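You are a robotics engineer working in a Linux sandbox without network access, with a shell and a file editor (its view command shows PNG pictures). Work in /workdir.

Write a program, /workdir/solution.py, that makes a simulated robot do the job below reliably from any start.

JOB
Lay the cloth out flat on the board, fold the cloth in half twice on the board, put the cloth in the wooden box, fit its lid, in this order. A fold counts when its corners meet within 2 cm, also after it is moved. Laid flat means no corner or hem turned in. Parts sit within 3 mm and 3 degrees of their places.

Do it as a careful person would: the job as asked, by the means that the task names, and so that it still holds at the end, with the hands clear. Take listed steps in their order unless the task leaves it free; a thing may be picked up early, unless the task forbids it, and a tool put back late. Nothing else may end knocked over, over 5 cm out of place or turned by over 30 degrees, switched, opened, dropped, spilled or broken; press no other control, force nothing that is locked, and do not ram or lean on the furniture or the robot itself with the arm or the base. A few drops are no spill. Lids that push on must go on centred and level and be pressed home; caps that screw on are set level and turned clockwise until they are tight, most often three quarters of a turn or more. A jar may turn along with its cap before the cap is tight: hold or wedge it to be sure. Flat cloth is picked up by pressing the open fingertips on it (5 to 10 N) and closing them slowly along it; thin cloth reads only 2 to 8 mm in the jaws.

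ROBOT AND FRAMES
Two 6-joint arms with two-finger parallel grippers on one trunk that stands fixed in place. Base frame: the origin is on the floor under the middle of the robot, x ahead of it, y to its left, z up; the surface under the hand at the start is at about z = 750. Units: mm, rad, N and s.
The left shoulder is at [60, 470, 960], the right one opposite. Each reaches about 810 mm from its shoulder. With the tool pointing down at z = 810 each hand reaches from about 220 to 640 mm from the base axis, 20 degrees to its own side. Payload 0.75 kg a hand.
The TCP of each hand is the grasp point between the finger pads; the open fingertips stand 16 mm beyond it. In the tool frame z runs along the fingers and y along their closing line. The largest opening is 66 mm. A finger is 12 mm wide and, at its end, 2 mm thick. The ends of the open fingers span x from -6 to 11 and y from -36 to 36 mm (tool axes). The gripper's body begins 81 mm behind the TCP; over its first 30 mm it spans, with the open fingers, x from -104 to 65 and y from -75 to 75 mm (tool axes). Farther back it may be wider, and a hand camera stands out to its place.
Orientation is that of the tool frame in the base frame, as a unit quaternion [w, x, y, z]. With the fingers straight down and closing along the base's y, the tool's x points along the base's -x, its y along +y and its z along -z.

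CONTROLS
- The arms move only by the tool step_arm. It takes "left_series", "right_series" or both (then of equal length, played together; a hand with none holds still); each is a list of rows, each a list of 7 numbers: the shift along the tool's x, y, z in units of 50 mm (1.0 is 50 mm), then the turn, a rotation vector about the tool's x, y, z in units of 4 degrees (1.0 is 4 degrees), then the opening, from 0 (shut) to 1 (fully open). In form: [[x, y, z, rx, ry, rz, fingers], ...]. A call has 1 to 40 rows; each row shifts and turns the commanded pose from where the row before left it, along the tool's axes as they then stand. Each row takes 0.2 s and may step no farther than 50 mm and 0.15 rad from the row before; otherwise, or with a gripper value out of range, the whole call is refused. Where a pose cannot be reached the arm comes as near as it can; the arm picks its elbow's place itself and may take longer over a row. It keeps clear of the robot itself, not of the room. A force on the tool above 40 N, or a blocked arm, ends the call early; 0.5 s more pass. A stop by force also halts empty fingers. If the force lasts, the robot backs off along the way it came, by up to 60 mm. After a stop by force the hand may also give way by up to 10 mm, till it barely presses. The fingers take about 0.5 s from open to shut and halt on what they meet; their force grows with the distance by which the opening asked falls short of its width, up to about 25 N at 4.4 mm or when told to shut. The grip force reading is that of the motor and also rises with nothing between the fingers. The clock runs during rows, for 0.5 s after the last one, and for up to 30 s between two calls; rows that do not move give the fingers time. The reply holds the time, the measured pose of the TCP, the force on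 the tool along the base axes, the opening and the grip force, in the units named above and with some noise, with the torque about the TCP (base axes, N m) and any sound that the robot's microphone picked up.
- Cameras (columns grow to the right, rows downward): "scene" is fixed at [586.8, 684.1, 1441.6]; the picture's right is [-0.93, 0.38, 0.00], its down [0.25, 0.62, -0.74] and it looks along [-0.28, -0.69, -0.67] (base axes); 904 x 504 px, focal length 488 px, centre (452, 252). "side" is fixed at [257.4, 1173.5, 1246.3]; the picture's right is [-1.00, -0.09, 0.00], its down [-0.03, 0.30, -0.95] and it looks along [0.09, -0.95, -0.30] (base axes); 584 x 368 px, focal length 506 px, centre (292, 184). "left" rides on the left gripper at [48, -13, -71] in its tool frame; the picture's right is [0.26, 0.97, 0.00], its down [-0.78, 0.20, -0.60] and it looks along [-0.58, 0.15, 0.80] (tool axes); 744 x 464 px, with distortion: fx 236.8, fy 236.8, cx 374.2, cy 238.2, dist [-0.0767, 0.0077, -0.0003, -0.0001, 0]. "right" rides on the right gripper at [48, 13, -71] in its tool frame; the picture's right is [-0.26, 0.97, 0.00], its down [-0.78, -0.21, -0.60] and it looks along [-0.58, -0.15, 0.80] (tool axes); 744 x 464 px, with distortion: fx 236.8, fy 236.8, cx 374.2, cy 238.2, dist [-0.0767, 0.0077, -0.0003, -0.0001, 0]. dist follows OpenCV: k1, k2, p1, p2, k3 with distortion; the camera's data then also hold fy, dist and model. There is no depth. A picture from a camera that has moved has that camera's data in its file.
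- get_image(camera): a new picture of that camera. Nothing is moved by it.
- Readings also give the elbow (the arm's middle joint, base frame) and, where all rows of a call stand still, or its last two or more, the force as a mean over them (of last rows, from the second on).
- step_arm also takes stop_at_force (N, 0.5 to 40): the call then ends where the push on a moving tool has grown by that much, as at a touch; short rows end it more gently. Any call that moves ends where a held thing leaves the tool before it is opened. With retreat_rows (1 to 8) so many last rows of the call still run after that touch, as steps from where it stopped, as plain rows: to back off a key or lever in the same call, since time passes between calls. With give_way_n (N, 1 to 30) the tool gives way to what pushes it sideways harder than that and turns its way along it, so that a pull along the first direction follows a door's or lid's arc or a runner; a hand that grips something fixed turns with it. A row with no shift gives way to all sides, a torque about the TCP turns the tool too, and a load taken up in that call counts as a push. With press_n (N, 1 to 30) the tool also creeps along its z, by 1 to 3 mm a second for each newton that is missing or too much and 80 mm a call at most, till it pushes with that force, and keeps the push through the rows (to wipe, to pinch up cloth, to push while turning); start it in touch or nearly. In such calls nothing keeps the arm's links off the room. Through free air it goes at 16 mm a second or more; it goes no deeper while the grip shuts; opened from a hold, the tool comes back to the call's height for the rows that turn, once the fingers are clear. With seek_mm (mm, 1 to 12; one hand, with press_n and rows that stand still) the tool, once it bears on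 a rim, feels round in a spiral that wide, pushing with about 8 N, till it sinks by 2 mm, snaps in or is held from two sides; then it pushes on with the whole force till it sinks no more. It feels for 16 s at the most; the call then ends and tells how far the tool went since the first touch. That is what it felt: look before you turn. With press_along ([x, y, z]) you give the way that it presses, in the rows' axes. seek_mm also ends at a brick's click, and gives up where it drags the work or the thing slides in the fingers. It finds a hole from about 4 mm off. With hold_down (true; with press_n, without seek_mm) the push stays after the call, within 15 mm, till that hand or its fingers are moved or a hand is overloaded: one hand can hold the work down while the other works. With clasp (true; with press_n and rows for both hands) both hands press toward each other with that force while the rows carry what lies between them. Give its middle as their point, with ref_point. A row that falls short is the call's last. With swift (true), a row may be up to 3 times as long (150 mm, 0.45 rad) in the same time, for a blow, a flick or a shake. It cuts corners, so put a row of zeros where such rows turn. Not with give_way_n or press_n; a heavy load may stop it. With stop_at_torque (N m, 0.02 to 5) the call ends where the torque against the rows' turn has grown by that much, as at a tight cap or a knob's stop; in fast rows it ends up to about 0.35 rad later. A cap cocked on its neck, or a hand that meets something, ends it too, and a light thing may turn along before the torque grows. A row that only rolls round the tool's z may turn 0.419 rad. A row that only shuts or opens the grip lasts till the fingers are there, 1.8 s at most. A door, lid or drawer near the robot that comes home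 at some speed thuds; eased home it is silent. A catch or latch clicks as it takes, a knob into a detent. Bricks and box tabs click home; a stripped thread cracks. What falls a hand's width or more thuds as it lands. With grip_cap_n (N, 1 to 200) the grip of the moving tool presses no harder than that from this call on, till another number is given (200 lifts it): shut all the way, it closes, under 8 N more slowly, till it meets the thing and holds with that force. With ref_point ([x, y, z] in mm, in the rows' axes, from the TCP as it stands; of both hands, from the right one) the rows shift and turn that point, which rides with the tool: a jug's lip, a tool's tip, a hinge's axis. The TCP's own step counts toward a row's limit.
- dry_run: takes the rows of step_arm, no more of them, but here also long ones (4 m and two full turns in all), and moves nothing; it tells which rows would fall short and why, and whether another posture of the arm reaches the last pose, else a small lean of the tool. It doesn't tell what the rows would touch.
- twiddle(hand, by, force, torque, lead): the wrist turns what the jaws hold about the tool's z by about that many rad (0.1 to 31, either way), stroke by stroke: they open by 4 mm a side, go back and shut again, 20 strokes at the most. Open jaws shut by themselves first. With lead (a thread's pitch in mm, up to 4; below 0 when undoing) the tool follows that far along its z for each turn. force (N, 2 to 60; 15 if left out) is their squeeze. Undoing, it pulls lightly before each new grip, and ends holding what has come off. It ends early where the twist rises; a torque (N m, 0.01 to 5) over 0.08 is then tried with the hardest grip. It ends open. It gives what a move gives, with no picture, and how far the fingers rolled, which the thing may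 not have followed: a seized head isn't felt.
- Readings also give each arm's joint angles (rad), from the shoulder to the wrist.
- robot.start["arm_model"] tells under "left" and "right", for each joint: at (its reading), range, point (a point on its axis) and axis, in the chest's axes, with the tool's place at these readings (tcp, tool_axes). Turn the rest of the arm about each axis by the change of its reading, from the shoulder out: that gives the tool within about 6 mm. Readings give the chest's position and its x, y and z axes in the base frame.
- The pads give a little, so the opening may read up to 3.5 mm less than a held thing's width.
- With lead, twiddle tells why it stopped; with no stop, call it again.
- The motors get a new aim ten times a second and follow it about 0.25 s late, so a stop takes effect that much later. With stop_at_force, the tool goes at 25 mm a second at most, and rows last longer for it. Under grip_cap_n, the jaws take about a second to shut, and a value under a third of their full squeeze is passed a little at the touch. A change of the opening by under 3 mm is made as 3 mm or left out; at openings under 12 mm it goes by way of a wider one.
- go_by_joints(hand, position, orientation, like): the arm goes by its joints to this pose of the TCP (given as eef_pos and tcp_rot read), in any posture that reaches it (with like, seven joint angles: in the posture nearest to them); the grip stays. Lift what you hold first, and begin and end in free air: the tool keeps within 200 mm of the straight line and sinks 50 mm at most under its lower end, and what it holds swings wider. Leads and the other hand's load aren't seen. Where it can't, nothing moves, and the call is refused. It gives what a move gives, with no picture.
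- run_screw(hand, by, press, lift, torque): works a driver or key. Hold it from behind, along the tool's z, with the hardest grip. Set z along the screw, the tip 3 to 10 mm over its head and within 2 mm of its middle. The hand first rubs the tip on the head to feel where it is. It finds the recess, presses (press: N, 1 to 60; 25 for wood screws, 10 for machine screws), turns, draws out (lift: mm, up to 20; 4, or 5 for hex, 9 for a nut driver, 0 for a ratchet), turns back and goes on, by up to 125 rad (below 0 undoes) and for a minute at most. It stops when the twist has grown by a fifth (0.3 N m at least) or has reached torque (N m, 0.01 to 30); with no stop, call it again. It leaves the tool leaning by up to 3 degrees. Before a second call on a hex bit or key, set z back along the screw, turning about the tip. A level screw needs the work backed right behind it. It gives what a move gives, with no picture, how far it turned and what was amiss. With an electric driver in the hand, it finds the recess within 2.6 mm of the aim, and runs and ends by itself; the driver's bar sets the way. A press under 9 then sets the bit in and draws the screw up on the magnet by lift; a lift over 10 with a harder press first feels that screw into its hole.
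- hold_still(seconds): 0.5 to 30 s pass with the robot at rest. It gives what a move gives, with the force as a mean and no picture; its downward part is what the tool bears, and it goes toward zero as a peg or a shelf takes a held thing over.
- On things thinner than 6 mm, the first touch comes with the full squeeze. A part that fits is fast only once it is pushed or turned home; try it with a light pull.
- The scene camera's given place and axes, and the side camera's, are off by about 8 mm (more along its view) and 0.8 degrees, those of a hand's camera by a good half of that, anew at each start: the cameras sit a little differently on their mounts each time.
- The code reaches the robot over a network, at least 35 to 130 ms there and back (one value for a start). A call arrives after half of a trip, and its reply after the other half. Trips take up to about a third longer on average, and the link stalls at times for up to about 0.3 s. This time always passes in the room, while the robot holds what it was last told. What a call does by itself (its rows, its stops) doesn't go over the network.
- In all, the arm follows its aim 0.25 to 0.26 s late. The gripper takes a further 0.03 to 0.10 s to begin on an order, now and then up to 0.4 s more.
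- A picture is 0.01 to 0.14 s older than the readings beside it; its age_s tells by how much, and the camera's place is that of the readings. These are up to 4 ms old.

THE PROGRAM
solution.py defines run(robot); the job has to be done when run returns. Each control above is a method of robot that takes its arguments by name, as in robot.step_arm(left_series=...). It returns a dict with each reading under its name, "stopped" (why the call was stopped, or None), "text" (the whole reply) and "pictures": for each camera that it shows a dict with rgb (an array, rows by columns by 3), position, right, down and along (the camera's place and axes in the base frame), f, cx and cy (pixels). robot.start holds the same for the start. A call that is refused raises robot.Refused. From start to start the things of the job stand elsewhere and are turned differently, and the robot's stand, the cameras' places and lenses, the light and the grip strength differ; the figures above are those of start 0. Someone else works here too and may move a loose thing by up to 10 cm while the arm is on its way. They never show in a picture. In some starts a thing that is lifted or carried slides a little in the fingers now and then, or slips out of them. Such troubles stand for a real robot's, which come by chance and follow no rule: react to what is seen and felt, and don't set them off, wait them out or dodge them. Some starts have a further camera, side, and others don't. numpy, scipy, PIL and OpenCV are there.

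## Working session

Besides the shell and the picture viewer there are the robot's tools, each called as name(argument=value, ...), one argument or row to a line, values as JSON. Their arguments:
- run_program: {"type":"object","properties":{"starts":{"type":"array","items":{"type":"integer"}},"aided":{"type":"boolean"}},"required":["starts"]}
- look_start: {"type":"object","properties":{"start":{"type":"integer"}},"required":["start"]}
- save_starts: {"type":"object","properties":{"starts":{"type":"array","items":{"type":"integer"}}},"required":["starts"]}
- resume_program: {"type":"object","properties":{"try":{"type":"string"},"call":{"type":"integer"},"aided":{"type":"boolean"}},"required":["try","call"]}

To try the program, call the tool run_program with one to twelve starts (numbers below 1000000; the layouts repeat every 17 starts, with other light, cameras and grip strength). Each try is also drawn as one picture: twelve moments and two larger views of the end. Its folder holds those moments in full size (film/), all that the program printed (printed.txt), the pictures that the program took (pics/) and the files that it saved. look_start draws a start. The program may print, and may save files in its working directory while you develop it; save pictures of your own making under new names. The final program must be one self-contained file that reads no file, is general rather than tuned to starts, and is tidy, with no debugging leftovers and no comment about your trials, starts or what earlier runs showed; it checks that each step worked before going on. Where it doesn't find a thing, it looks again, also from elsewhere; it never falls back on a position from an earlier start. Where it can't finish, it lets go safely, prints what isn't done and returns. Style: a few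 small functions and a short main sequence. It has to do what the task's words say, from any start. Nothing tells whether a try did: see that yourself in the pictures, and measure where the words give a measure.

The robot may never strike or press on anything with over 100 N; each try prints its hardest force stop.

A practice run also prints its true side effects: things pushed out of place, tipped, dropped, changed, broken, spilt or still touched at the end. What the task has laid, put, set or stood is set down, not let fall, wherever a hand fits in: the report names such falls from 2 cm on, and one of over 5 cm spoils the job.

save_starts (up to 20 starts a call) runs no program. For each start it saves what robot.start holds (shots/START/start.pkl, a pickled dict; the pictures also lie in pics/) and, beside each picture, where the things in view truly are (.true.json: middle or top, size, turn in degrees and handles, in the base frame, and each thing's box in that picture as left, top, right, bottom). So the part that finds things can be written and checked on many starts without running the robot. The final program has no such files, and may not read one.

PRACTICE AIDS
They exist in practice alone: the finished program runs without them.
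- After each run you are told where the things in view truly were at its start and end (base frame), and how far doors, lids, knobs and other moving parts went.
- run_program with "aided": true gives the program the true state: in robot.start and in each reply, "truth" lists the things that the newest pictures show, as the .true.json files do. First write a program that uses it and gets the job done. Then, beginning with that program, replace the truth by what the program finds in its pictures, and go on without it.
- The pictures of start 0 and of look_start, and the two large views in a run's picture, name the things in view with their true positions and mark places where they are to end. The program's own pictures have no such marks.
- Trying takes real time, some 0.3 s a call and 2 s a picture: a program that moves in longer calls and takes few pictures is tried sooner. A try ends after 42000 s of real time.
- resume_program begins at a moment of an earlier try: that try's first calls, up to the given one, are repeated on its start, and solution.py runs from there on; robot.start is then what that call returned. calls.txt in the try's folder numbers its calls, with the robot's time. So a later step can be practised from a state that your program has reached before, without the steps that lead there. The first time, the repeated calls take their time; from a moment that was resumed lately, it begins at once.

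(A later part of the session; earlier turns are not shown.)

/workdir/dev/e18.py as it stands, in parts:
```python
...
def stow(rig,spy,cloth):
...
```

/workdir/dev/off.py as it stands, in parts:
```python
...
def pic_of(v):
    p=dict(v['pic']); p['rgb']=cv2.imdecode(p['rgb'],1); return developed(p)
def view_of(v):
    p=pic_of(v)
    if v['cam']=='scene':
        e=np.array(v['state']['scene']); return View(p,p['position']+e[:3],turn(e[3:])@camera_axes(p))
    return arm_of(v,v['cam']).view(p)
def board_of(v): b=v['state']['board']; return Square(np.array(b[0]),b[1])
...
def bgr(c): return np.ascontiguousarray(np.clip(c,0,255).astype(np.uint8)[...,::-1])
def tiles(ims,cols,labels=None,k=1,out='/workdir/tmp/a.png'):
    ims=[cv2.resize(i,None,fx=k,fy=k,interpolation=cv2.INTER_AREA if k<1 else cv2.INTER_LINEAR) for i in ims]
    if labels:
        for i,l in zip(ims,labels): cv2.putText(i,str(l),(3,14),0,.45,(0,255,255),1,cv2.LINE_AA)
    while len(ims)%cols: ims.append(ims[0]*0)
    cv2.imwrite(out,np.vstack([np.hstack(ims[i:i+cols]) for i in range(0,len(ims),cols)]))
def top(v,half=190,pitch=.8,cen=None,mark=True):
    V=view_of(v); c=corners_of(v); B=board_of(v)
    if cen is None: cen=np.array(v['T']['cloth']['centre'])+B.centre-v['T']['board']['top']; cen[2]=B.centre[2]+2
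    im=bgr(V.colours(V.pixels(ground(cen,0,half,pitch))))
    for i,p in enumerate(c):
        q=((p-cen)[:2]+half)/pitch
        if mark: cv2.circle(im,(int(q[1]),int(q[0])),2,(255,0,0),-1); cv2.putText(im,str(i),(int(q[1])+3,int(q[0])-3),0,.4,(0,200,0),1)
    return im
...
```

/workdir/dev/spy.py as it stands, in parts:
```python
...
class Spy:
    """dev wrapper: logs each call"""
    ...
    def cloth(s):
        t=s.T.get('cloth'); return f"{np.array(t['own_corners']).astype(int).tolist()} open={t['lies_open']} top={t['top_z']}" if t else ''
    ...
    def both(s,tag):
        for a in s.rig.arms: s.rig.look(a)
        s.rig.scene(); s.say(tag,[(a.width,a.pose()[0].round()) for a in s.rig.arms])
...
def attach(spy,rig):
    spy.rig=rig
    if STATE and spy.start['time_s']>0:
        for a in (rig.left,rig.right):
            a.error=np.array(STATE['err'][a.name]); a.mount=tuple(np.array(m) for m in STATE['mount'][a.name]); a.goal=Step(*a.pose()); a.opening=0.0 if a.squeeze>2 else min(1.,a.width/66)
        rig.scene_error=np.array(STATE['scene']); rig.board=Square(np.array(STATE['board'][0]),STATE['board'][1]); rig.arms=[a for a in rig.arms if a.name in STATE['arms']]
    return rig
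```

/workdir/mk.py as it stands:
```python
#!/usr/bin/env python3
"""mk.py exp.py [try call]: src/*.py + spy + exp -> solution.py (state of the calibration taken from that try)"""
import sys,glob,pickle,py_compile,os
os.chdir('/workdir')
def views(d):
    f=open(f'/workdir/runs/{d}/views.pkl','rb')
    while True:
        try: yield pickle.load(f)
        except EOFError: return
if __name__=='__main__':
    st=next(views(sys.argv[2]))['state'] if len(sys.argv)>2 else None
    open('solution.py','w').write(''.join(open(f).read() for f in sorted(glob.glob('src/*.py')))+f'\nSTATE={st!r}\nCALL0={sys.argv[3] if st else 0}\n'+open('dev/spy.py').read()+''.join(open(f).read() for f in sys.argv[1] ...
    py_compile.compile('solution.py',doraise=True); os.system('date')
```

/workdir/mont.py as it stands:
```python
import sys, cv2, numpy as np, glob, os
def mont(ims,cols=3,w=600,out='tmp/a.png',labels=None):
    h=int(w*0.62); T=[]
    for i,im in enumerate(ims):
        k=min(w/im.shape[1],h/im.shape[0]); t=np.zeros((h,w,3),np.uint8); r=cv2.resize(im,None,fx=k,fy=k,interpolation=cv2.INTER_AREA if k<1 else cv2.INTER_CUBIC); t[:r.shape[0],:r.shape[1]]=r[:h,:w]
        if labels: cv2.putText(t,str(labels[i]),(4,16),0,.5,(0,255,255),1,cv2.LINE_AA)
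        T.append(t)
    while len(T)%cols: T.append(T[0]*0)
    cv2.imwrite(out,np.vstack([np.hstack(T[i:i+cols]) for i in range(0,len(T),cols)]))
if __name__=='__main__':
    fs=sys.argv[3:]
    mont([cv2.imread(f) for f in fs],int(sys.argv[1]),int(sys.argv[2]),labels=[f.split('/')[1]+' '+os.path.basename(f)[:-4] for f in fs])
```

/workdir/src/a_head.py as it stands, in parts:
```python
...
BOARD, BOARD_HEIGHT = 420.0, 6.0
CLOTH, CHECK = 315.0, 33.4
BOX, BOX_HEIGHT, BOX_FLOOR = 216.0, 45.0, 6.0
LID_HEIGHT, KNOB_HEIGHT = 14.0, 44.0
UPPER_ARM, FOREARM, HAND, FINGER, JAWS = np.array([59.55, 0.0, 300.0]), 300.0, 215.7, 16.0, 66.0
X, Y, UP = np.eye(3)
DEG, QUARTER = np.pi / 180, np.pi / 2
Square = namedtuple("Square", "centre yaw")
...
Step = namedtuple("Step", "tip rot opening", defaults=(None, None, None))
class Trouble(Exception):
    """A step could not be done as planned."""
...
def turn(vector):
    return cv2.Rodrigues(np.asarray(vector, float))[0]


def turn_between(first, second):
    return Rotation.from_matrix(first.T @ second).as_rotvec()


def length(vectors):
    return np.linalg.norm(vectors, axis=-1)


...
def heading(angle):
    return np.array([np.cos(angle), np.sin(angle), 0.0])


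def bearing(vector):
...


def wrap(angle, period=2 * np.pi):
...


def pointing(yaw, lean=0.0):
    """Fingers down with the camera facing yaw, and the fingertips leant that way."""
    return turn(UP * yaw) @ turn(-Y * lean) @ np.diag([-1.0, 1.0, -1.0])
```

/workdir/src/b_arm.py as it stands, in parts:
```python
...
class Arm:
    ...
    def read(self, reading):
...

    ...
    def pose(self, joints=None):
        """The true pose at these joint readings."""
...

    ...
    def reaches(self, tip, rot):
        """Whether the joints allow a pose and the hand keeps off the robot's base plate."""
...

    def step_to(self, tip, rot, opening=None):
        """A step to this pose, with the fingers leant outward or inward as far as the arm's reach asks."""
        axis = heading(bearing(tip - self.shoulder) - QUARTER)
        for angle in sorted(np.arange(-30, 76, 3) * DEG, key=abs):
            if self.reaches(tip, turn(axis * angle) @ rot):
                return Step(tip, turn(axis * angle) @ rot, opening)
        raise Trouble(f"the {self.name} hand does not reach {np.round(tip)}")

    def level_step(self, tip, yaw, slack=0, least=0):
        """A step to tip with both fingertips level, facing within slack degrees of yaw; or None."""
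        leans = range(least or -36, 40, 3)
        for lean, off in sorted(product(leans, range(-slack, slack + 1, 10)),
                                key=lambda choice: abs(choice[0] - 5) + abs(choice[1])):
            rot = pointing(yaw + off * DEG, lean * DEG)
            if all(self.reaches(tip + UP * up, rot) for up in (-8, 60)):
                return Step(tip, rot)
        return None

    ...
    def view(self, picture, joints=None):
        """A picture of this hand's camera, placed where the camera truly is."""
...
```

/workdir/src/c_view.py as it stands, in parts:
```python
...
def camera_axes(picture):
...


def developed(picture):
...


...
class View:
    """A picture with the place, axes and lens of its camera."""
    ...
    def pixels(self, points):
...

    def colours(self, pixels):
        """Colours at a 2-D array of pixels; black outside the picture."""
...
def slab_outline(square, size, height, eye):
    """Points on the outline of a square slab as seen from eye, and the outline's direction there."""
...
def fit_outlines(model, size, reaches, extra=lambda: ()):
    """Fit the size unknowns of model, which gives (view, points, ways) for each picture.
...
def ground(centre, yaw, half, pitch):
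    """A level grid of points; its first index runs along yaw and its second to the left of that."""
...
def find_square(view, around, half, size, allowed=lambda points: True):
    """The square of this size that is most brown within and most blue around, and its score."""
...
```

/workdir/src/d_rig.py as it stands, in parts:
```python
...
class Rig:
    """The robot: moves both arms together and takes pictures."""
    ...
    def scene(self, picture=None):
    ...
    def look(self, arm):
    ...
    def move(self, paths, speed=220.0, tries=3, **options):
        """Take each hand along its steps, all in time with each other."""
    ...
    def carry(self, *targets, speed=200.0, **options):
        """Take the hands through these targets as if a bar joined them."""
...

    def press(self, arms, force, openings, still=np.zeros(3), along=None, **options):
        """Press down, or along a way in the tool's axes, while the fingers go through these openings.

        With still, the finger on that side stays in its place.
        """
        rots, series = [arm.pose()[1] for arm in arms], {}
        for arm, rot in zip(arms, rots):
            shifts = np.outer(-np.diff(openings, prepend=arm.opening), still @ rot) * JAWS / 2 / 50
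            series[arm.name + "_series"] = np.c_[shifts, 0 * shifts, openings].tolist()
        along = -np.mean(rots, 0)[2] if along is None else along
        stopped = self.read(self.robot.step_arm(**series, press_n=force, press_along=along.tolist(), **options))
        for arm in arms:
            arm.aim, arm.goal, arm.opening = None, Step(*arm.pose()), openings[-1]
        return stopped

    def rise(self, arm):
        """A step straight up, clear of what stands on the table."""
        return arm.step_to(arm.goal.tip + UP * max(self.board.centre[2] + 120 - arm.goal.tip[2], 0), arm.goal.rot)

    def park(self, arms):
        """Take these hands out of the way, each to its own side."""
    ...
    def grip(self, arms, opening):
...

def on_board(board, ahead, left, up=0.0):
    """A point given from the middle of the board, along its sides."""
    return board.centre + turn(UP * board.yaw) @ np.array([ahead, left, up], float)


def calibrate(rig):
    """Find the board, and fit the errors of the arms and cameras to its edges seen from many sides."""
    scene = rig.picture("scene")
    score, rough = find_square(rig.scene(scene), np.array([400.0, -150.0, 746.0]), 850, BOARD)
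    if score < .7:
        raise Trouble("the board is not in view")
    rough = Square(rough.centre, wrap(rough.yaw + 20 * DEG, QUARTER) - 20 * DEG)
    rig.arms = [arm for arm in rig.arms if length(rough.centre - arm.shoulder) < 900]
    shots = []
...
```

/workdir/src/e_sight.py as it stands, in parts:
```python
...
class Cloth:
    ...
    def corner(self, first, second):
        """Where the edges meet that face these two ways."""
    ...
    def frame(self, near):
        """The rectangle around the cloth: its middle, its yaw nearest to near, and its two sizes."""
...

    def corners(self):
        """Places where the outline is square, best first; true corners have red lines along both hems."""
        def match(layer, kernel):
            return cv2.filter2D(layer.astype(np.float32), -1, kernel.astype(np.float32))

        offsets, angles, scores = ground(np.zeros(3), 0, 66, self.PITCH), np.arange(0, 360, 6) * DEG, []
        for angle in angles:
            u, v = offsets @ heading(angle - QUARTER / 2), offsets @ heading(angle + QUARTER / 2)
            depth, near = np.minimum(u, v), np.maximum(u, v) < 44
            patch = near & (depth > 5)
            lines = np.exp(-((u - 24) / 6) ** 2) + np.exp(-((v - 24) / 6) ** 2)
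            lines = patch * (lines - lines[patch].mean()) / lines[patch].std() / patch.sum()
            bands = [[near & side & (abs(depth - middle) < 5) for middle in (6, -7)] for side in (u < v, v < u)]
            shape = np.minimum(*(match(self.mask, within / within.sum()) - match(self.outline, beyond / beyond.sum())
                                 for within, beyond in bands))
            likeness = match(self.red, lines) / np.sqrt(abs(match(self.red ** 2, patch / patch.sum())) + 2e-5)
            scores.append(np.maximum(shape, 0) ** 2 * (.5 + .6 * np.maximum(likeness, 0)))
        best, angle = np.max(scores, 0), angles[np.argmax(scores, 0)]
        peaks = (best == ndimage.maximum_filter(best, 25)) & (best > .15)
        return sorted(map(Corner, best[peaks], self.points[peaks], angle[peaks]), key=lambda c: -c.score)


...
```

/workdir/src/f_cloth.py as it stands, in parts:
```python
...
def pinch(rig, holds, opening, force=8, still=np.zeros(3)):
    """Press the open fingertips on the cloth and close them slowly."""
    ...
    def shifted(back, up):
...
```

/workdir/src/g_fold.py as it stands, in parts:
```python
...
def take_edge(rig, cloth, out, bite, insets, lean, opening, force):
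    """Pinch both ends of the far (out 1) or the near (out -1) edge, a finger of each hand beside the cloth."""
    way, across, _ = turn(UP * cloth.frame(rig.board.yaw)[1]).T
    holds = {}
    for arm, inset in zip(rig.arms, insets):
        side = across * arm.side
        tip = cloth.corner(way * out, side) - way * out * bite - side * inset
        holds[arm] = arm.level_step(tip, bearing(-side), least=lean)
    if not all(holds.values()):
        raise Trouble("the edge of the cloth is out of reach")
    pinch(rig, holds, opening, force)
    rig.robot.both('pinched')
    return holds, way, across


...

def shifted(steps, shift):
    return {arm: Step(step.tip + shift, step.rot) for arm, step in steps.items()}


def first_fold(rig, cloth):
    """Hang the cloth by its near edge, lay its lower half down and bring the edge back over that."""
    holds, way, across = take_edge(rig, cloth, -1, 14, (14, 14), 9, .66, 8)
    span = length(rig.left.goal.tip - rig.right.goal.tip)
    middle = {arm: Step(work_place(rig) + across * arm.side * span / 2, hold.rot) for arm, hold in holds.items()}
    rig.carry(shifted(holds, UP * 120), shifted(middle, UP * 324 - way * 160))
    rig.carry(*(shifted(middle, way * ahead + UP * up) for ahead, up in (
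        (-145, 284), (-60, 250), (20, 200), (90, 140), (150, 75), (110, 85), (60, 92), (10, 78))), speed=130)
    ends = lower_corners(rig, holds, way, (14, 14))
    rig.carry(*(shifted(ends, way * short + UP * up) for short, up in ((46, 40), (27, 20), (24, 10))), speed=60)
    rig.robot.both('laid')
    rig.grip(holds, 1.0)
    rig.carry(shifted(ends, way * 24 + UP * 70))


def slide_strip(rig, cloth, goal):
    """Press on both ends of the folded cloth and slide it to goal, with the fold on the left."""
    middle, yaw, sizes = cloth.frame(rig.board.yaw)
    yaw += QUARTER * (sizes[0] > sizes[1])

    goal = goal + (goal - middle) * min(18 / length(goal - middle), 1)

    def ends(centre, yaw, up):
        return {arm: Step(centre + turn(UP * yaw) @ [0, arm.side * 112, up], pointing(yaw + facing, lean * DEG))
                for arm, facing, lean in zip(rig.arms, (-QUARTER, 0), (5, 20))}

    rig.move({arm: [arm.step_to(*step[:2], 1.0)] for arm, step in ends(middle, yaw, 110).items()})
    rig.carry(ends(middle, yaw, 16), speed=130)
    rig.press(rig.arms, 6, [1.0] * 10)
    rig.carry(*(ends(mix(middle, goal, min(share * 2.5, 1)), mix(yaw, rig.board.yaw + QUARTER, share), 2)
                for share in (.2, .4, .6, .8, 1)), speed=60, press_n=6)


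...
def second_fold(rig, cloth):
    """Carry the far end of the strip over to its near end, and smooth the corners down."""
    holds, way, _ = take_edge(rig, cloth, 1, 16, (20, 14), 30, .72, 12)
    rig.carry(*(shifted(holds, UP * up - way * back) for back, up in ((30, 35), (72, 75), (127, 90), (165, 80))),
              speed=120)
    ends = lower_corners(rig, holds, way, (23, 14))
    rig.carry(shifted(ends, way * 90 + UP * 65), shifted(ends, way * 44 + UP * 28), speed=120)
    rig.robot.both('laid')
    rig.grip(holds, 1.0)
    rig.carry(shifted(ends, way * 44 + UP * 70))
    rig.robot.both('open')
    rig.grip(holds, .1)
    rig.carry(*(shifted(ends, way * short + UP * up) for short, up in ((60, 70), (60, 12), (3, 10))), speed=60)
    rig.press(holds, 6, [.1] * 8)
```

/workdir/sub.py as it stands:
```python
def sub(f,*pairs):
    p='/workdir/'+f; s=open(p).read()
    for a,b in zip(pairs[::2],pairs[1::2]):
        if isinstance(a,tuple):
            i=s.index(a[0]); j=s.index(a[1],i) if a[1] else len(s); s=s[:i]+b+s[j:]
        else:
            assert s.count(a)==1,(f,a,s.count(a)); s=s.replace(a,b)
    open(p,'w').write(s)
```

View /workdir/tmp/a.png

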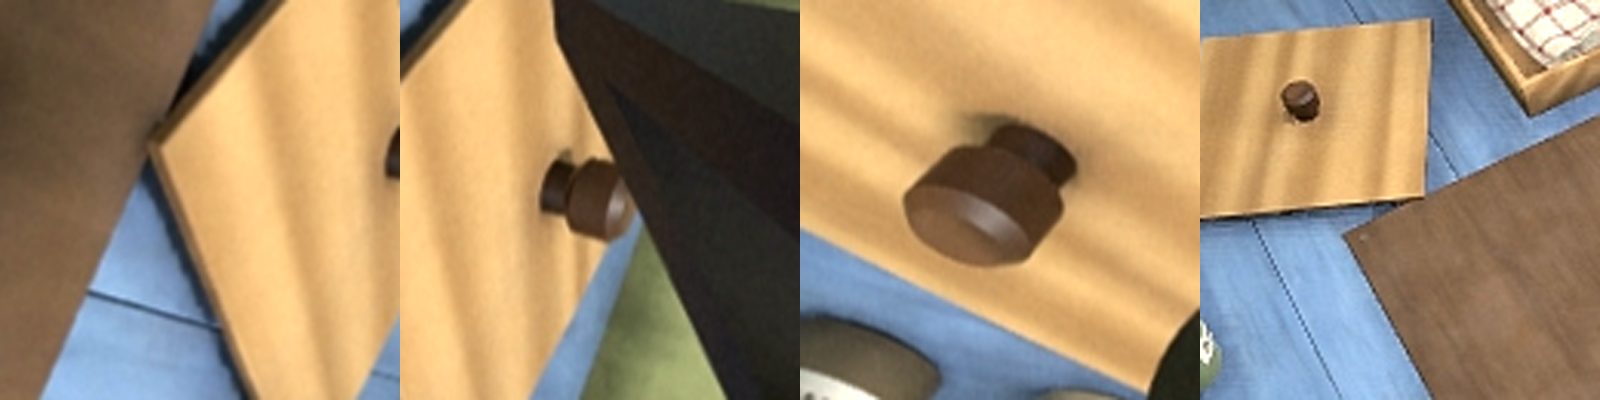

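```bash
cd /workdir && cat > src/h_box.py <<'E'
# ---------------------------------------------------------------- box and lid

def spot_wood(view, board):
    """The rough places of the box and of the lid, which has a dark knob; None for what is not seen."""
    def free(points):
        return np.all([abs((points - square.centre) @ turn(UP * square.yaw))[..., :2].max(-1) > size / 2
                       for square, size in taken], 0)

    taken, found = [(board, BOARD)], {}
    for _ in range(2):
        score, square = find_square(view, on_board(board, 0, -380, LID_HEIGHT - BOARD_HEIGHT), 440, BOX, free)
        taken.append((square, BOX))
        red = view.colours(view.pixels(ground(square.centre + UP * 20, 0, 40, 2)))[..., 0]
        is_lid = ndimage.black_tophat(ndimage.uniform_filter(red, 5), 25)[10:-10, 10:-10].max() > .4 * np.median(red)
        if score > .6:
            found.setdefault(is_lid, square)
        print(round(score,2),square.centre,round(ndimage.black_tophat(ndimage.uniform_filter(red, 5), 25)[10:-10, 10:-10].max() / np.median(red),2),end=' | ')
    return found.get(False), found.get(True)


E
cat > tmp/t1.py <<'E'
exec(open('/workdir/dev/off.py').read())
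import time
VV={v['n']:v for v in mk.views('037_start2')}; B=board_of(VV[284]); T=VV[284]['T']; print(B)
for n in (250,284,285): t=time.time(); print(spot_wood(view_of(VV[n]),B),time.time()-t)
for name,ns,h,th in (('wooden lid',(284,285,288,290,293),14,6),('wooden lid',(284,288,290,293),14,6),('wooden box',(284,285,288,293),45,45),('wooden box',(284,288,293),45,45)):
    c=np.array(T[name]['centre']); c[2]=B.centre[2]-6+h; V=[view_of(VV[n]) for n in ns]
    def model(x): return [(v,*slab_outline(Square(c+x[:3]*10,(T[name]['yaw']+x[3]*3)*DEG),216+x[5]*5,th+x[4]*5,v.place)) for v in V]
    x,n=fit_outlines(model,6,(10,4,4)); print(name,x[:2]*10,h+x[2]*10,x[3]*3,th+x[4]*5,216+x[5]*5,n)
import glob,json
for d in sorted(glob.glob('shots/*')):
    s=pickle.load(open(d+'/start.pkl','rb')); p=developed(s['pictures']['scene']); T={t['name']:t for t in json.load(open(d+'/pics/000_scene.true.json'))['things']}
    if 'board' not in T: continue
    B=Square(np.array(T['board']['top']),(T['board']['yaw']+90)*DEG); r=spot_wood(View(p,p['position'],camera_axes(p)),B)
    print(d[6:],[None if q is None or k not in T else (q.centre-T[k]['centre'])[:2].astype(int).tolist() for q,k in zip(r,('wooden box','wooden lid'))])
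E
python3 tmp/t1.py | sed 's/\[[-0-9. ]*\.[-0-9. ]*\]//g'
```

```text
Square(centre=array([420.6, -31.7, 737. ]), yaw=-0.022637818700489757)
1.32  0.77 | 1.15  0.14 | (Square(centre=array([ 326.3, -422.2,  745. ]), yaw=np.float64(1.5184364492350666)), Square(centre=array([ 600.1, -384. ,  745. ]), yaw=np.float64(1.0995574287564276))) 0.32878708839416504
1.32  0.79 | 0.68  0.2 | (Square(centre=array([ 333.9, -372.5,  745. ]), yaw=np.float64(1.5184364492350666)), Square(centre=array([ 597.8, -388.4,  745. ]), yaw=np.float64(1.0995574287564276))) 0.3025777339935303
1.32  0.79 | 0.73  0.22 | (Square(centre=array([ 327. , -371.6,  745. ]), yaw=np.float64(0.0)), Square(centre=array([ 600.1, -384. ,  745. ]), yaw=np.float64(1.0995574287564276))) 0.28219032287597656
wooden lid  9.204352390254684 0.2366102216646323 2.005375634729868 219.70230225786923 292
wooden lid  9.330922243522124 0.1824076696771731 2.507812451172353 219.04627530388635 237
wooden box  46.50470746662594 -0.12318289412968182 49.438081823478235 212.74010436476777 226
wooden box  39.87177599855248 -0.19753631292255996 37.959749597965654 217.9395964022881 162
1.22  0.78 | 1.19  0.07 | 0 [[-19, 3], [-26, -8]]
1.36  0.72 | 1.22  0.14 | 1 [[20, 23], [19, 8]]
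1.35  0.75 | 1.19  0.11 | 10 [[4, 16], [1, 5]]
1.06  0.81 | 0.86  0.42 | 100 [None, [26, 27]]
1.3  0.69 | 1.05  0.82 | 101 [None, [9, -26]]
1.2  0.1 | 1.18  0.74 | 102 [[5, 28], [3, 14]]
1.29  0.77 | 1.22  0.06 | 103 [[10, 8], [10, 1]]
1.23  0.81 | 1.01  0.35 | 104 [[-1, 33], [1, 24]]
1.26  0.7 | 1.15  0.24 | 105 [[17, -65], [15, -3]]
1.34  0.74 | 1.19  0.15 | 107 [[0, -42], [-4, 3]]
1.26  0.63 | 1.2  0.1 | 108 [[-12, -12], [-10, -33]]
1.37  0.68 | 1.12  0.05 | 109 [[17, 55], [6, 42]]
1.36  0.73 | 1.2  0.11 | 11 [[16, 21], [8, 6]]
1.16  0.07 | 0.84  0.68 | 110 [[27, -22], [15, 15]]
1.19  0.07 | 1.16  0.75 | 111 [[13, -7], [7, -47]]
1.29  0.75 | 0.89  0.75 | 112 [None, [-5, 13]]
1.27  0.78 | 0.89  0.31 | 12 [[6, 14], [8, 4]]
1.11  0.72 | 1.01  0.12 | 13 [[-4, 28], [0, 16]]
1.24  0.77 | 1.19  0.07 | 14 [[-10, -14], [-9, -20]]
1.35  0.74 | 1.13  0.08 | 15 [[5, 24], [-2, 11]]
1.26  0.78 | 1.17  0.16 | 16 [[14, -43], [2, 9]]
1.26  0.77 | 0.97  0.55 | 17 [None, [-7, -15]]
1.34  0.69 | 1.23  0.08 | 18 [[0, 3], [1, -4]]
1.3  0.71 | 1.22  0.1 | 19 [[-4, 19], [-15, -3]]
1.32  0.8 | 1.21  0.1 | 2 [[30, 39], [22, 27]]
1.3  0.71 | 1.21  0.11 | 21 [[7, 10], [1, -1]]
1.33  0.75 | 1.27  0.11 | 24 [[-3, 10], [-6, 2]]
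1.32  0.77 | 1.18  0.13 | 3 [[22, 24], [14, 15]]
1.34  0.72 | 1.19  0.07 | 32 [[20, 27], [12, 16]]
1.25  0.75 | 1.21  0.11 | 38 [[6, -9], [7, -18]]
1.3  0.73 | 1.21  0.1 | 4 [[11, -3], [3, -6]]
1.33  0.74 | 1.21  0.1 | 41 [[12, 15], [4, 5]]
1.27  0.78 | 1.19  0.06 | 49 [[5, 9], [2, 7]]
1.39  0.71 | 1.22  0.06 | 5 [[6, 32], [7, 25]]
1.27  0.74 | 1.2  0.08 | 55 [[8, -13], [-1, -17]]
1.31  0.71 | 1.21  0.09 | 6 [[15, 7], [14, -2]]
1.35  0.75 | 1.2  0.17 | 7 [[17, -41], [3, 6]]
1.31  0.76 | 1.21  0.09 | 72 [[30, 15], [27, 2]]
1.37  0.79 | 1.21  0.09 | 8 [[0, 36], [-6, 33]]
1.24  0.8 | 0.61  0.29 | 9 [[550, 368], [5, -36]]
```

```bash
cd /workdir && cat > tmp/t1.py <<'E'
exec(open('/workdir/dev/off.py').read())
VV={v['n']:v for v in mk.views('037_start2')}; B=board_of(VV[284]); T=VV[284]['T']
for name,ns,h,th in (('wooden lid',(284,285,288,290,293),14,6),('wooden lid',(284,288,290,293),14,6),('wooden lid',(284,290),14,6),('wooden box',(284,285,288,293),45,45),('wooden box',(284,288),45,45)):
    c=np.array(T[name]['centre']); c[2]=B.centre[2]-6+h; V=[view_of(VV[n]) for n in ns]
    def model(x): return [(v,*slab_outline(Square(c+x[:3]*10,(T[name]['yaw']+x[3]*3)*DEG),216,th,v.place)) for v in V]
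    x,n=fit_outlines(model,4,(10,4,4)); print(name,(x[:2]*10).round(1).tolist(),round(h+x[2]*10,1),round(x[3]*3,1),n)
E
python3 tmp/t1.py
python3 - <<'E'
from sub import sub
sub('src/b_arm.py',('    def step_to(','        raise Trouble(f"the {self.name} hand does not'),'''    def step_to(self, tip, rot, opening=None, back=0.0):
        """A step to this pose, or back from it along the fingers, which lean as far as the arm's reach asks."""
        axis = heading(bearing(tip - self.shoulder) - QUARTER)
        for angle in sorted(np.arange(-30, 76, 3) * DEG, key=abs):
            leant = turn(axis * angle) @ rot
            if self.reaches(tip - leant[:, 2] * back, leant):
                return Step(tip - leant[:, 2] * back, leant, opening)
''')
sub('src/a_head.py','LID_HEIGHT, KNOB_HEIGHT = 14.0, 44.0','LID_HEIGHT, LID_PLATE = 14.0, 6.0')
E
cat > src/h_box.py <<'E'
# ---------------------------------------------------------------- box and lid

def spot_wood(view, board):
    """The rough places of the box and of the lid, which is the one with a dark knob."""
    def free(points):
        return np.all([abs((points - square.centre) @ turn(UP * square.yaw))[..., :2].max(-1) > size / 2
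                       for square, size in zip(squares, (BOARD, BOX))], 0)

    def knob(square):
        red = view.colours(view.pixels(ground(square.centre + UP * 20, 0, 40, 2)))[..., 0]
        return ndimage.black_tophat(ndimage.uniform_filter(red, 5), 25)[10:-10, 10:-10].max() / np.median(red)

    squares = [board]
    for _ in range(2):
        squares.append(find_square(view, on_board(board, 40, -380, LID_HEIGHT - BOARD_HEIGHT), 380, BOX, free)[1])
    box, lid = sorted(squares[1:], key=knob)
    return Square(box.centre + UP * (BOX_HEIGHT - LID_HEIGHT), box.yaw), lid


def fit_slab(views, rough, height, spread):
    """The top of the box or the lid, fitted to its outline in these views."""
    def square(x):
        return Square(rough.centre + x[:3] * (spread, spread, 2), rough.yaw + x[3] * 5 * DEG)

    x, agreeing = fit_outlines(lambda x: [(view, *slab_outline(square(x), BOX, height, view.place)) for view in views],
                               4, (45, 25, 10, 4))
    SAY('fit', x.round(1), agreeing, square(x).centre, round(square(x).yaw / DEG, 1))
    if agreeing < 15 * len(views):
        raise Trouble("the box or its lid is not where it was seen")
    return square(x)


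def measure(rig, rough, height):
    """Look down at the box or the lid with the hand turned three ways. Gives its top."""
    arm, views = rig.right, []
    for yaw in (60, 0, -60):
        rig.move({arm: [rig.rise(arm), arm.step_to(rough.centre, pointing(yaw * DEG), 1.0, 230), Step()]})
        views.append(rig.look(arm))
    return fit_slab(views, rough, height, 25)


def find_box_and_lid(rig):
    """Spot both with the scene camera, or else with the hand's, and measure them from nearby."""
    rig.park(rig.arms)
    for left in (None, -380, -480, -280):
        if left:
            rig.move({rig.right: [rig.right.step_to(on_board(rig.board, 40, left), pointing(QUARTER), 1.0, 380)]})
        box, lid = spot_wood(rig.look(rig.right) if left else rig.scene(), rig.board)
        try:
            return measure(rig, box, BOX_HEIGHT), measure(rig, lid, LID_PLATE)
        except Trouble as trouble:
            print(trouble)
    raise Trouble("the box and its lid are not in view")


def put_lid_on(rig, box, lid):
    """Take the lid by its knob, see how it sits in the hand, and press it into the box."""
    arm, outward = rig.right, bearing(lid.centre - rig.right.shoulder)
    hold = arm.level_step(lid.centre + UP * 7, outward + wrap(lid.yaw + QUARTER / 2 - outward, QUARTER))
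    if not hold:
        raise Trouble("the lid is out of reach")
    rig.move({arm: [arm.step_to(hold.tip + UP * up, hold.rot, 1.0) for up in (110, 60, 30, 0)]}, 130)
    rig.robot.both('at knob')
    rig.move({arm: [Step(opening=opening) for opening in (.8, .6, .5, .42, .34, 0.0, 0.0)]}, grip_cap_n=200)
    tip, rot = arm.pose()
    rig.robot.both('gripped')
    rig.carry({arm: Step(hold.tip + UP * 90, hold.rot)}, speed=100)
    held = fit_slab([rig.look(arm)], Square(lid.centre + arm.pose()[0] - tip, lid.yaw), LID_PLATE, 3)
    rig.robot.both('lifted')
    tip, rot = arm.pose()
    swing = turn(UP * wrap(box.yaw - held.yaw, QUARTER))
    home = {arm: Step(box.centre + UP * LID_PLATE + swing @ (tip - held.centre), swing @ rot)}
    rig.carry(shifted(home, UP * 55), speed=120)
    rig.carry(shifted(home, UP * 16), speed=60)
    rig.robot.both(('above', arm.pose()[0] - home[arm].tip, turn_between(home[arm].rot, arm.pose()[1]) / DEG))
    rig.press([arm], 4, [0.0] * 8)
    rig.robot.both(('down', arm.pose()[0] - home[arm].tip))
    rig.press([arm], 15, [0.0] * 5, seek_mm=6)
    rig.robot.both(('sought', arm.pose()[0] - home[arm].tip))
    rig.grip([arm], 1.0)


E
cat > dev/e19.py <<'E'
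def run(robot):
    spy=Spy(robot); rig=attach(spy,Rig(spy))
    spy.cloth=lambda: str([(t['centre'],t['yaw'],t['tilt']) for t in (spy.T.get('wooden box'),spy.T.get('wooden lid')) if t])
    box,lid=find_box_and_lid(rig)
    put_lid_on(rig,box,lid)
    measure(rig,Square(box.centre+UP*6,box.yaw),51); rig.park(rig.arms); rig.scene()
    print(' '*3000)
E
sed -i 's/^    spy.rig=rig$/    spy.rig=rig; globals()["SAY"]=spy.say/' dev/spy.py
cat > pp <<'E'
#!/bin/bash
sed -e 's/ real=[0-9]*//; s/array//g; s/  */ /g; s/, /,/g; s/\.0\([],)]\)/\1/g; s/\.\([],]\)/\1/g; s/ open=/ o/; s/ top=/ ^/' runs/$1/printed.txt | cut -c1-${2:-230} | grep -v '^ *$'
E
chmod +x pp; ./mk.py dev/e19.py 042_start2 258
```

```text
wooden lid [2.5, 0.3] 10.6 0.1 284
wooden lid [-0.7, 2.4] 11.6 0.3 233
wooden lid [-1.0, 2.6] 12.6 0.1 87
wooden box [-1.6, 0.9] 44.1 0.2 249
wooden box [-0.2, 1.2] 41.9 -0.3 136
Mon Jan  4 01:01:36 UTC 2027
```

resume_program(
  try="042_start2",
  call=258,
  aided=true,
)

```text
start 2: the program ran to its end; ended at 493 s after 55 calls; force stops 0; side effects: none; picture: runs/043_start2/film.png
truly, at the start (base frame, mm): cloth middle [427.0, 351.0, 755.0], its own corners [[405.0, 417.0, 734.0], [342.0, 364.0, 741.0], [535.0, 308.0, 734.0], [442.0, 409.0, 734.0]], 22% lying open; board top [421.0, -32.0, 739.0], turned -91.0 degrees; cloth box top [324.0, -381.0, 739.0], turned -91.0 degrees; wooden lid middle [600.0, -383.0, 755.0], turned -117.0 degrees; wooden box middle [324.0, -381.0, 755.0], turned -91.0 degrees
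truly, at the end (base frame, mm): cloth middle [313.0, -381.0, 752.0], its own corners [[229.0, -443.0, 756.0], [245.0, -445.0, 770.0], [254.0, -445.0, 744.0], [255.0, -447.0, 742.0]], 22% lying open; board top [421.0, -32.0, 739.0], turned -91.0 degrees; cloth box top [324.0, -379.0, 739.0], turned -91.0 degrees; wooden lid middle [325.0, -378.0, 793.0], turned -91.0 degrees; wooden box middle [324.0, -379.0, 755.0], turned -91.0 degrees
```

```bash
cd /workdir && ./pp 043_start2; grep -A3 "put_lid_on/press" runs/043_start2/log.txt | grep -v cloth | cut -c1-400
```

```text
#270 t=439.2 fit [-0.2 -0.5 -1.2 -0.3] 247 [ 323.1 -380.1 773.7] -1.4 [([324,-381,755],-91,0),([600,-383,755],-117,0)]
#276 t=449.7 fit [-0.1 0. -0.8 -0. ] 254 [ 600.7 -381.4 743.4] 62.9 [([324,-381,755],-91,0),([600,-383,755],-117,0)]
#280 t=454.2 at knob [(66.1,([ 360,530,1030])),(66.1,([ 600,-382,753]))] [([324,-381,755],-91,0),([600,-383,755],-117,0)]
#284 t=457.0 gripped [(66.1,([ 360,530,1030])),(28.5,([ 598,-383,750]))] [([324,-381,755],-91,0),([601,-384,755],-117,0)]
#287 t=459.9 fit [-0.2 -0.5 -0.7 -0.1] 15 [ 601.6 -382.8 828.7] 62.5 [([324,-381,755],-91,0),([601,-384,841],-117,0)]
#290 t=459.9 lifted [(66.1,([ 360,530,1030])),(28.5,([ 599,-383,836]))] [([324,-381,755],-91,0),([601,-384,841],-117,0)]
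#295 t=465.7 ('above',([-0.4,0.2,16.6]),([ 0. ,0.1,-0.1])) [(66.1,([ 360,530,1030])),(28.5,([ 320,-381,804]))] [([324,-381,755],-91,0),([324,-379,808],-91,0)]
#299 t=468.2 ('down',([-0.3,0.1,5.3])) [(66.1,([ 360,530,1030])),(28.5,([ 321,-381,792]))] [([324,-381,755],-91,0),([324,-380,797],-91,0)]
#303 t=480.1 ('sought',([ 2.8,3.4,-4.7])) [(66.1,([ 360,530,1030])),(26.6,([ 324,-378,782]))] [([324,-379,755],-91,0),([325,-378,793],-91,0)]
#311 t=490.4 fit [ 0.1 0.1 0.8 -0. ] 261 [ 324.5 -377.6 781.3] -1.4 [([324,-379,755],-91,0),([325,-378,793],-91,0)]
296  put_lid_on/press t=468.2 
     r [ 320.5 -380.8  792.5] e=[ -0.3   0.1 -10.7] F=[1.4, 0.3, 1.3] w=28.5 g=27.0
297 pic left put_lid_on/both/look
--
300  put_lid_on/press t=480.1 stopped in row 5 (right hand): it sank and bears again, or is held from two sides; the commanded pose is now the measured one
     r [ 323.6 -377.5  782.5] e=[  3.1   3.3 -10. ] F=[-0.7, -0.7, 6.3] w=26.6 g=28.4
     TEXT the right tool went since the first touch: [2.6, 3.2, -6.2]
```

```bash
cd /workdir
python3 - <<'E'
exec(open('/workdir/dev/off.py').read())
V=[v for v in mk.views('043_start2') if v['n'] in (268,274,279,287,294,295,309,313)]
def im(v):
    if v['cam']!='scene': return pic_of(v)['rgb']
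    return cv2.resize(cv2.getRectSubPix(pic_of(v)['rgb'],(186,116),tuple(view_of(v).pixels(np.array([324,-381,790.])))),(744,464),interpolation=cv2.INTER_CUBIC)
tiles([bgr(im(v)) for v in V],4,[f"{v['cam']} {v['n']}" for v in V],.55)
E
```

```text
(no output)
```

View /workdir/tmp/a.png

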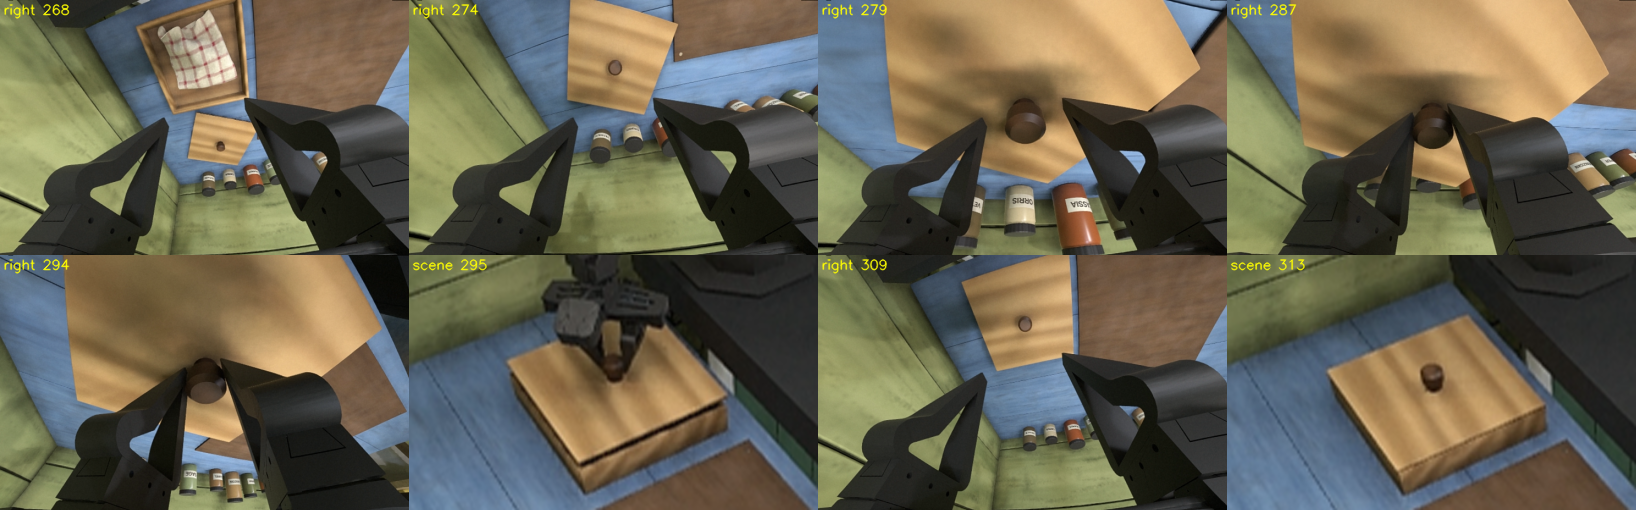

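```bash
cd /workdir && python3 - <<'E'
from sub import sub
sub('src/a_head.py','LID_HEIGHT, LID_PLATE = 14.0, 6.0','LID_HEIGHT, LID_PLATE, KNOB = 14.0, 7.0, 28.0','BOX, BOX_HEIGHT, BOX_FLOOR = 216.0, 45.0, 6.0','BOX, BOX_HEIGHT, BOX_DEPTH = 216.0, 45.0, 39.0',
'def pointing(yaw','''def place_on(square, ahead, left, up=0.0):
    """A point given from the middle of a square, along its sides."""
    return square.centre + turn(UP * square.yaw) @ np.array([ahead, left, up], float)


def off_centre(square, points):
    """How far points lie from the middle of a square, along whichever of its sides that is farther."""
    return abs((points - square.centre) @ turn(UP * square.yaw))[..., :2].max(-1)


def shifted(steps, shift):
    return {arm: Step(step.tip + shift, step.rot) for arm, step in steps.items()}


def pointing(yaw''')
sub('src/b_arm.py','def level_step(self, tip, yaw, slack=0, least=0):','def level_step(self, tip, yaw, opening, slack=0, least=0):','                return Step(tip, rot)\n','                return Step(tip, rot, opening)\n')
sub('src/d_rig.py',('    def press(self','    def rise('),'''    def press(self, holds, force, openings, along=None, **options):
        """Press down, or along a way in the tool's axes, while the fingers go through these openings."""
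        series = {arm.name + "_series": [[0] * 6 + [float(min(opening, hold.opening or 1))] for opening in openings]
                  for arm, hold in holds.items()}
        along = -np.mean([arm.pose()[1][2] for arm in holds], 0) if along is None else along
        stopped = self.read(self.robot.step_arm(**series, press_n=force, press_along=along.tolist(), **options))
        for arm, rows in zip(holds, series.values()):
            arm.aim, arm.goal, arm.opening = None, Step(*arm.pose()), rows[-1][6]
        return stopped

''',('def on_board(','def calibrate'),'')
sub('src/e_sight.py','    def corners(self):','''    def outer_corners(self, near):
        """The corners of the cloth as a rectangle: far left, near left, near right and far right."""
        way, across, _ = turn(UP * self.frame(near)[1]).T
        return np.array([self.corner(way * out, across * side) for out, side in ((1, 1), (-1, 1), (-1, -1), (1, -1))])

    def corners(self):''')
sub('src/g_fold.py',('def shifted(','def first_fold'),'','bearing(-side), least=lean)','bearing(-side), opening, least=lean)','pinch(rig, holds, opening, force)','pinch(rig, holds, force)',
'    rig.press(rig.arms, 6, [1.0] * 10)','    rig.press(ends(middle, yaw, 0), 6, [1.0] * 10)',
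'way * 90 + UP * 65), shifted(ends, way * 44 + UP * 28)','way * 94 + UP * 65), shifted(ends, way * 52 + UP * 28)','way * 44 + UP * 70','way * 52 + UP * 70',
('    rig.carry(*(shifted(ends, way * short + UP * up) for short, up in ((60','    rig.press(holds, 6, [.1]'),'''    rig.carry(*(shifted(ends, way * short + UP * up) for short, up in (
        (75, 70), (75, 13), (30, 11), (-12, 8), (-12, 35), (10, 35), (10, 14))), speed=60)
    rig.robot.both('stroked')
''')
sub('src/h_box.py',('        return np.all([abs(','    def knob'),'''        return np.all([off_centre(square, points) > size / 2 for square, size in zip(squares, (BOARD, BOX))], 0)

''','    if agreeing < 15 * len(views):','    if agreeing < least:','def fit_slab(views, rough, height, spread):','def fit_slab(views, rough, height, spread, least):','fitted to its outline in these views','fitted to at least so many points of its outline in these views','height, 25)','height, 25, 70)')
s=open('src/h_box.py').read(); s=s[:s.index('def put_lid_on')]+'''def stow(rig, cloth, box):
    """Hang the folded cloth by its four corners and lay it into the box. Gives the box."""
    arm, yaw = rig.right, cloth.frame(rig.board.yaw)[1] + QUARTER / 2
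    holds = {arm: arm.level_step(cloth.outer_corners(rig.board.yaw)[2] + heading(yaw) * 25, yaw, 1.0)}
    pinch(rig, holds, 6)
    rig.robot.both('pinched')
    rig.carry(shifted(holds, heading(yaw) * 20 + UP * 100), shifted(holds, heading(yaw) * 100 + UP * 250), speed=100)

    def above_floor(across, up):
        tip = place_on(box, across, across, up - BOX_DEPTH)
        return {arm: Step(tip, turn(UP * wrap(box.yaw + QUARTER / 2 - yaw)) @ holds[arm].rot)}

    rig.carry(above_floor(70, 255), speed=150)
    box = fit_slab([rig.look(arm), rig.scene()], box, BOX_HEIGHT, 25, 15)
    rig.carry(*(above_floor(*point) for point in ((40, 190), (-10, 115), (-60, 40), (-62, 16))), speed=80)
    rig.robot.both('in')
    rig.grip(holds, .4)
    rig.carry(above_floor(-62, 80))
    return box


def put_lid_on(rig, box, lid):
    """Take the lid by its knob, see how it sits in the hand, and press it into the box. Gives its rise."""
    arm, outward = rig.right, bearing(lid.centre - rig.right.shoulder)
    hold = arm.level_step(lid.centre, outward + wrap(lid.yaw + QUARTER / 2 - outward, QUARTER), 1.0, 40)
    if not hold:
        raise Trouble("the lid is out of reach")
    rig.move({arm: [arm.step_to(hold.tip + UP * up, hold.rot, 1.0) for up in (130, 60)]})
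    if length(fit_slab([rig.look(arm)], lid, LID_PLATE, 25, 8).centre - lid.centre) > 7:
        raise Trouble("the lid has moved")
    rig.carry({arm: Step(hold.tip + UP * 9, hold.rot)}, speed=100)
    rig.press({arm: hold}, 3, [1.0] * 6 + [.8, .6, .5, .42, .34, 0.0, 0.0], grip_cap_n=200)
    rig.robot.both('gripped')
    if abs(arm.width - KNOB) > 4:
        raise Trouble("the fingers missed the knob")
    gripped = arm.goal.tip
    rig.carry({arm: Step(hold.tip + UP * 90, hold.rot)}, speed=100)
    tip, rot = arm.pose()
    held = fit_slab([rig.look(arm)], Square(lid.centre + tip - gripped, lid.yaw), LID_PLATE, 3, 0)
    swing = turn(UP * wrap(box.yaw - held.yaw, QUARTER))
    home = {arm: Step(box.centre + UP * LID_PLATE + swing @ (tip - held.centre), swing @ rot)}
    rig.carry(shifted(home, UP * 55), speed=120)
    rig.carry(shifted(home, UP * 14), speed=60)
    rig.press(home, 15, [0.0] * 5, seek_mm=6)
    rig.robot.both(('sought', arm.goal.tip - home[arm].tip, arm.goal.tip[2] - gripped[2]))
    rise = arm.goal.tip[2] - gripped[2]
    rig.grip(home, 1.0)
    return rise


'''
s=s.replace('return Square(rough.centre + x[:3] * (spread, spread, 2), rough.yaw + x[3] * 5 * DEG)','return Square(rough.centre + x[:3] * (spread, spread, 2), wrap(rough.yaw + x[3] * 5 * DEG, QUARTER))')
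open('src/h_box.py','w').write(s)
E
grep -n "wrap(rough.yaw + x" src/h_box.py
```

```text
22:        return Square(rough.centre + x[:3] * (spread, spread, 2), wrap(rough.yaw + x[3] * 5 * DEG, QUARTER))
```

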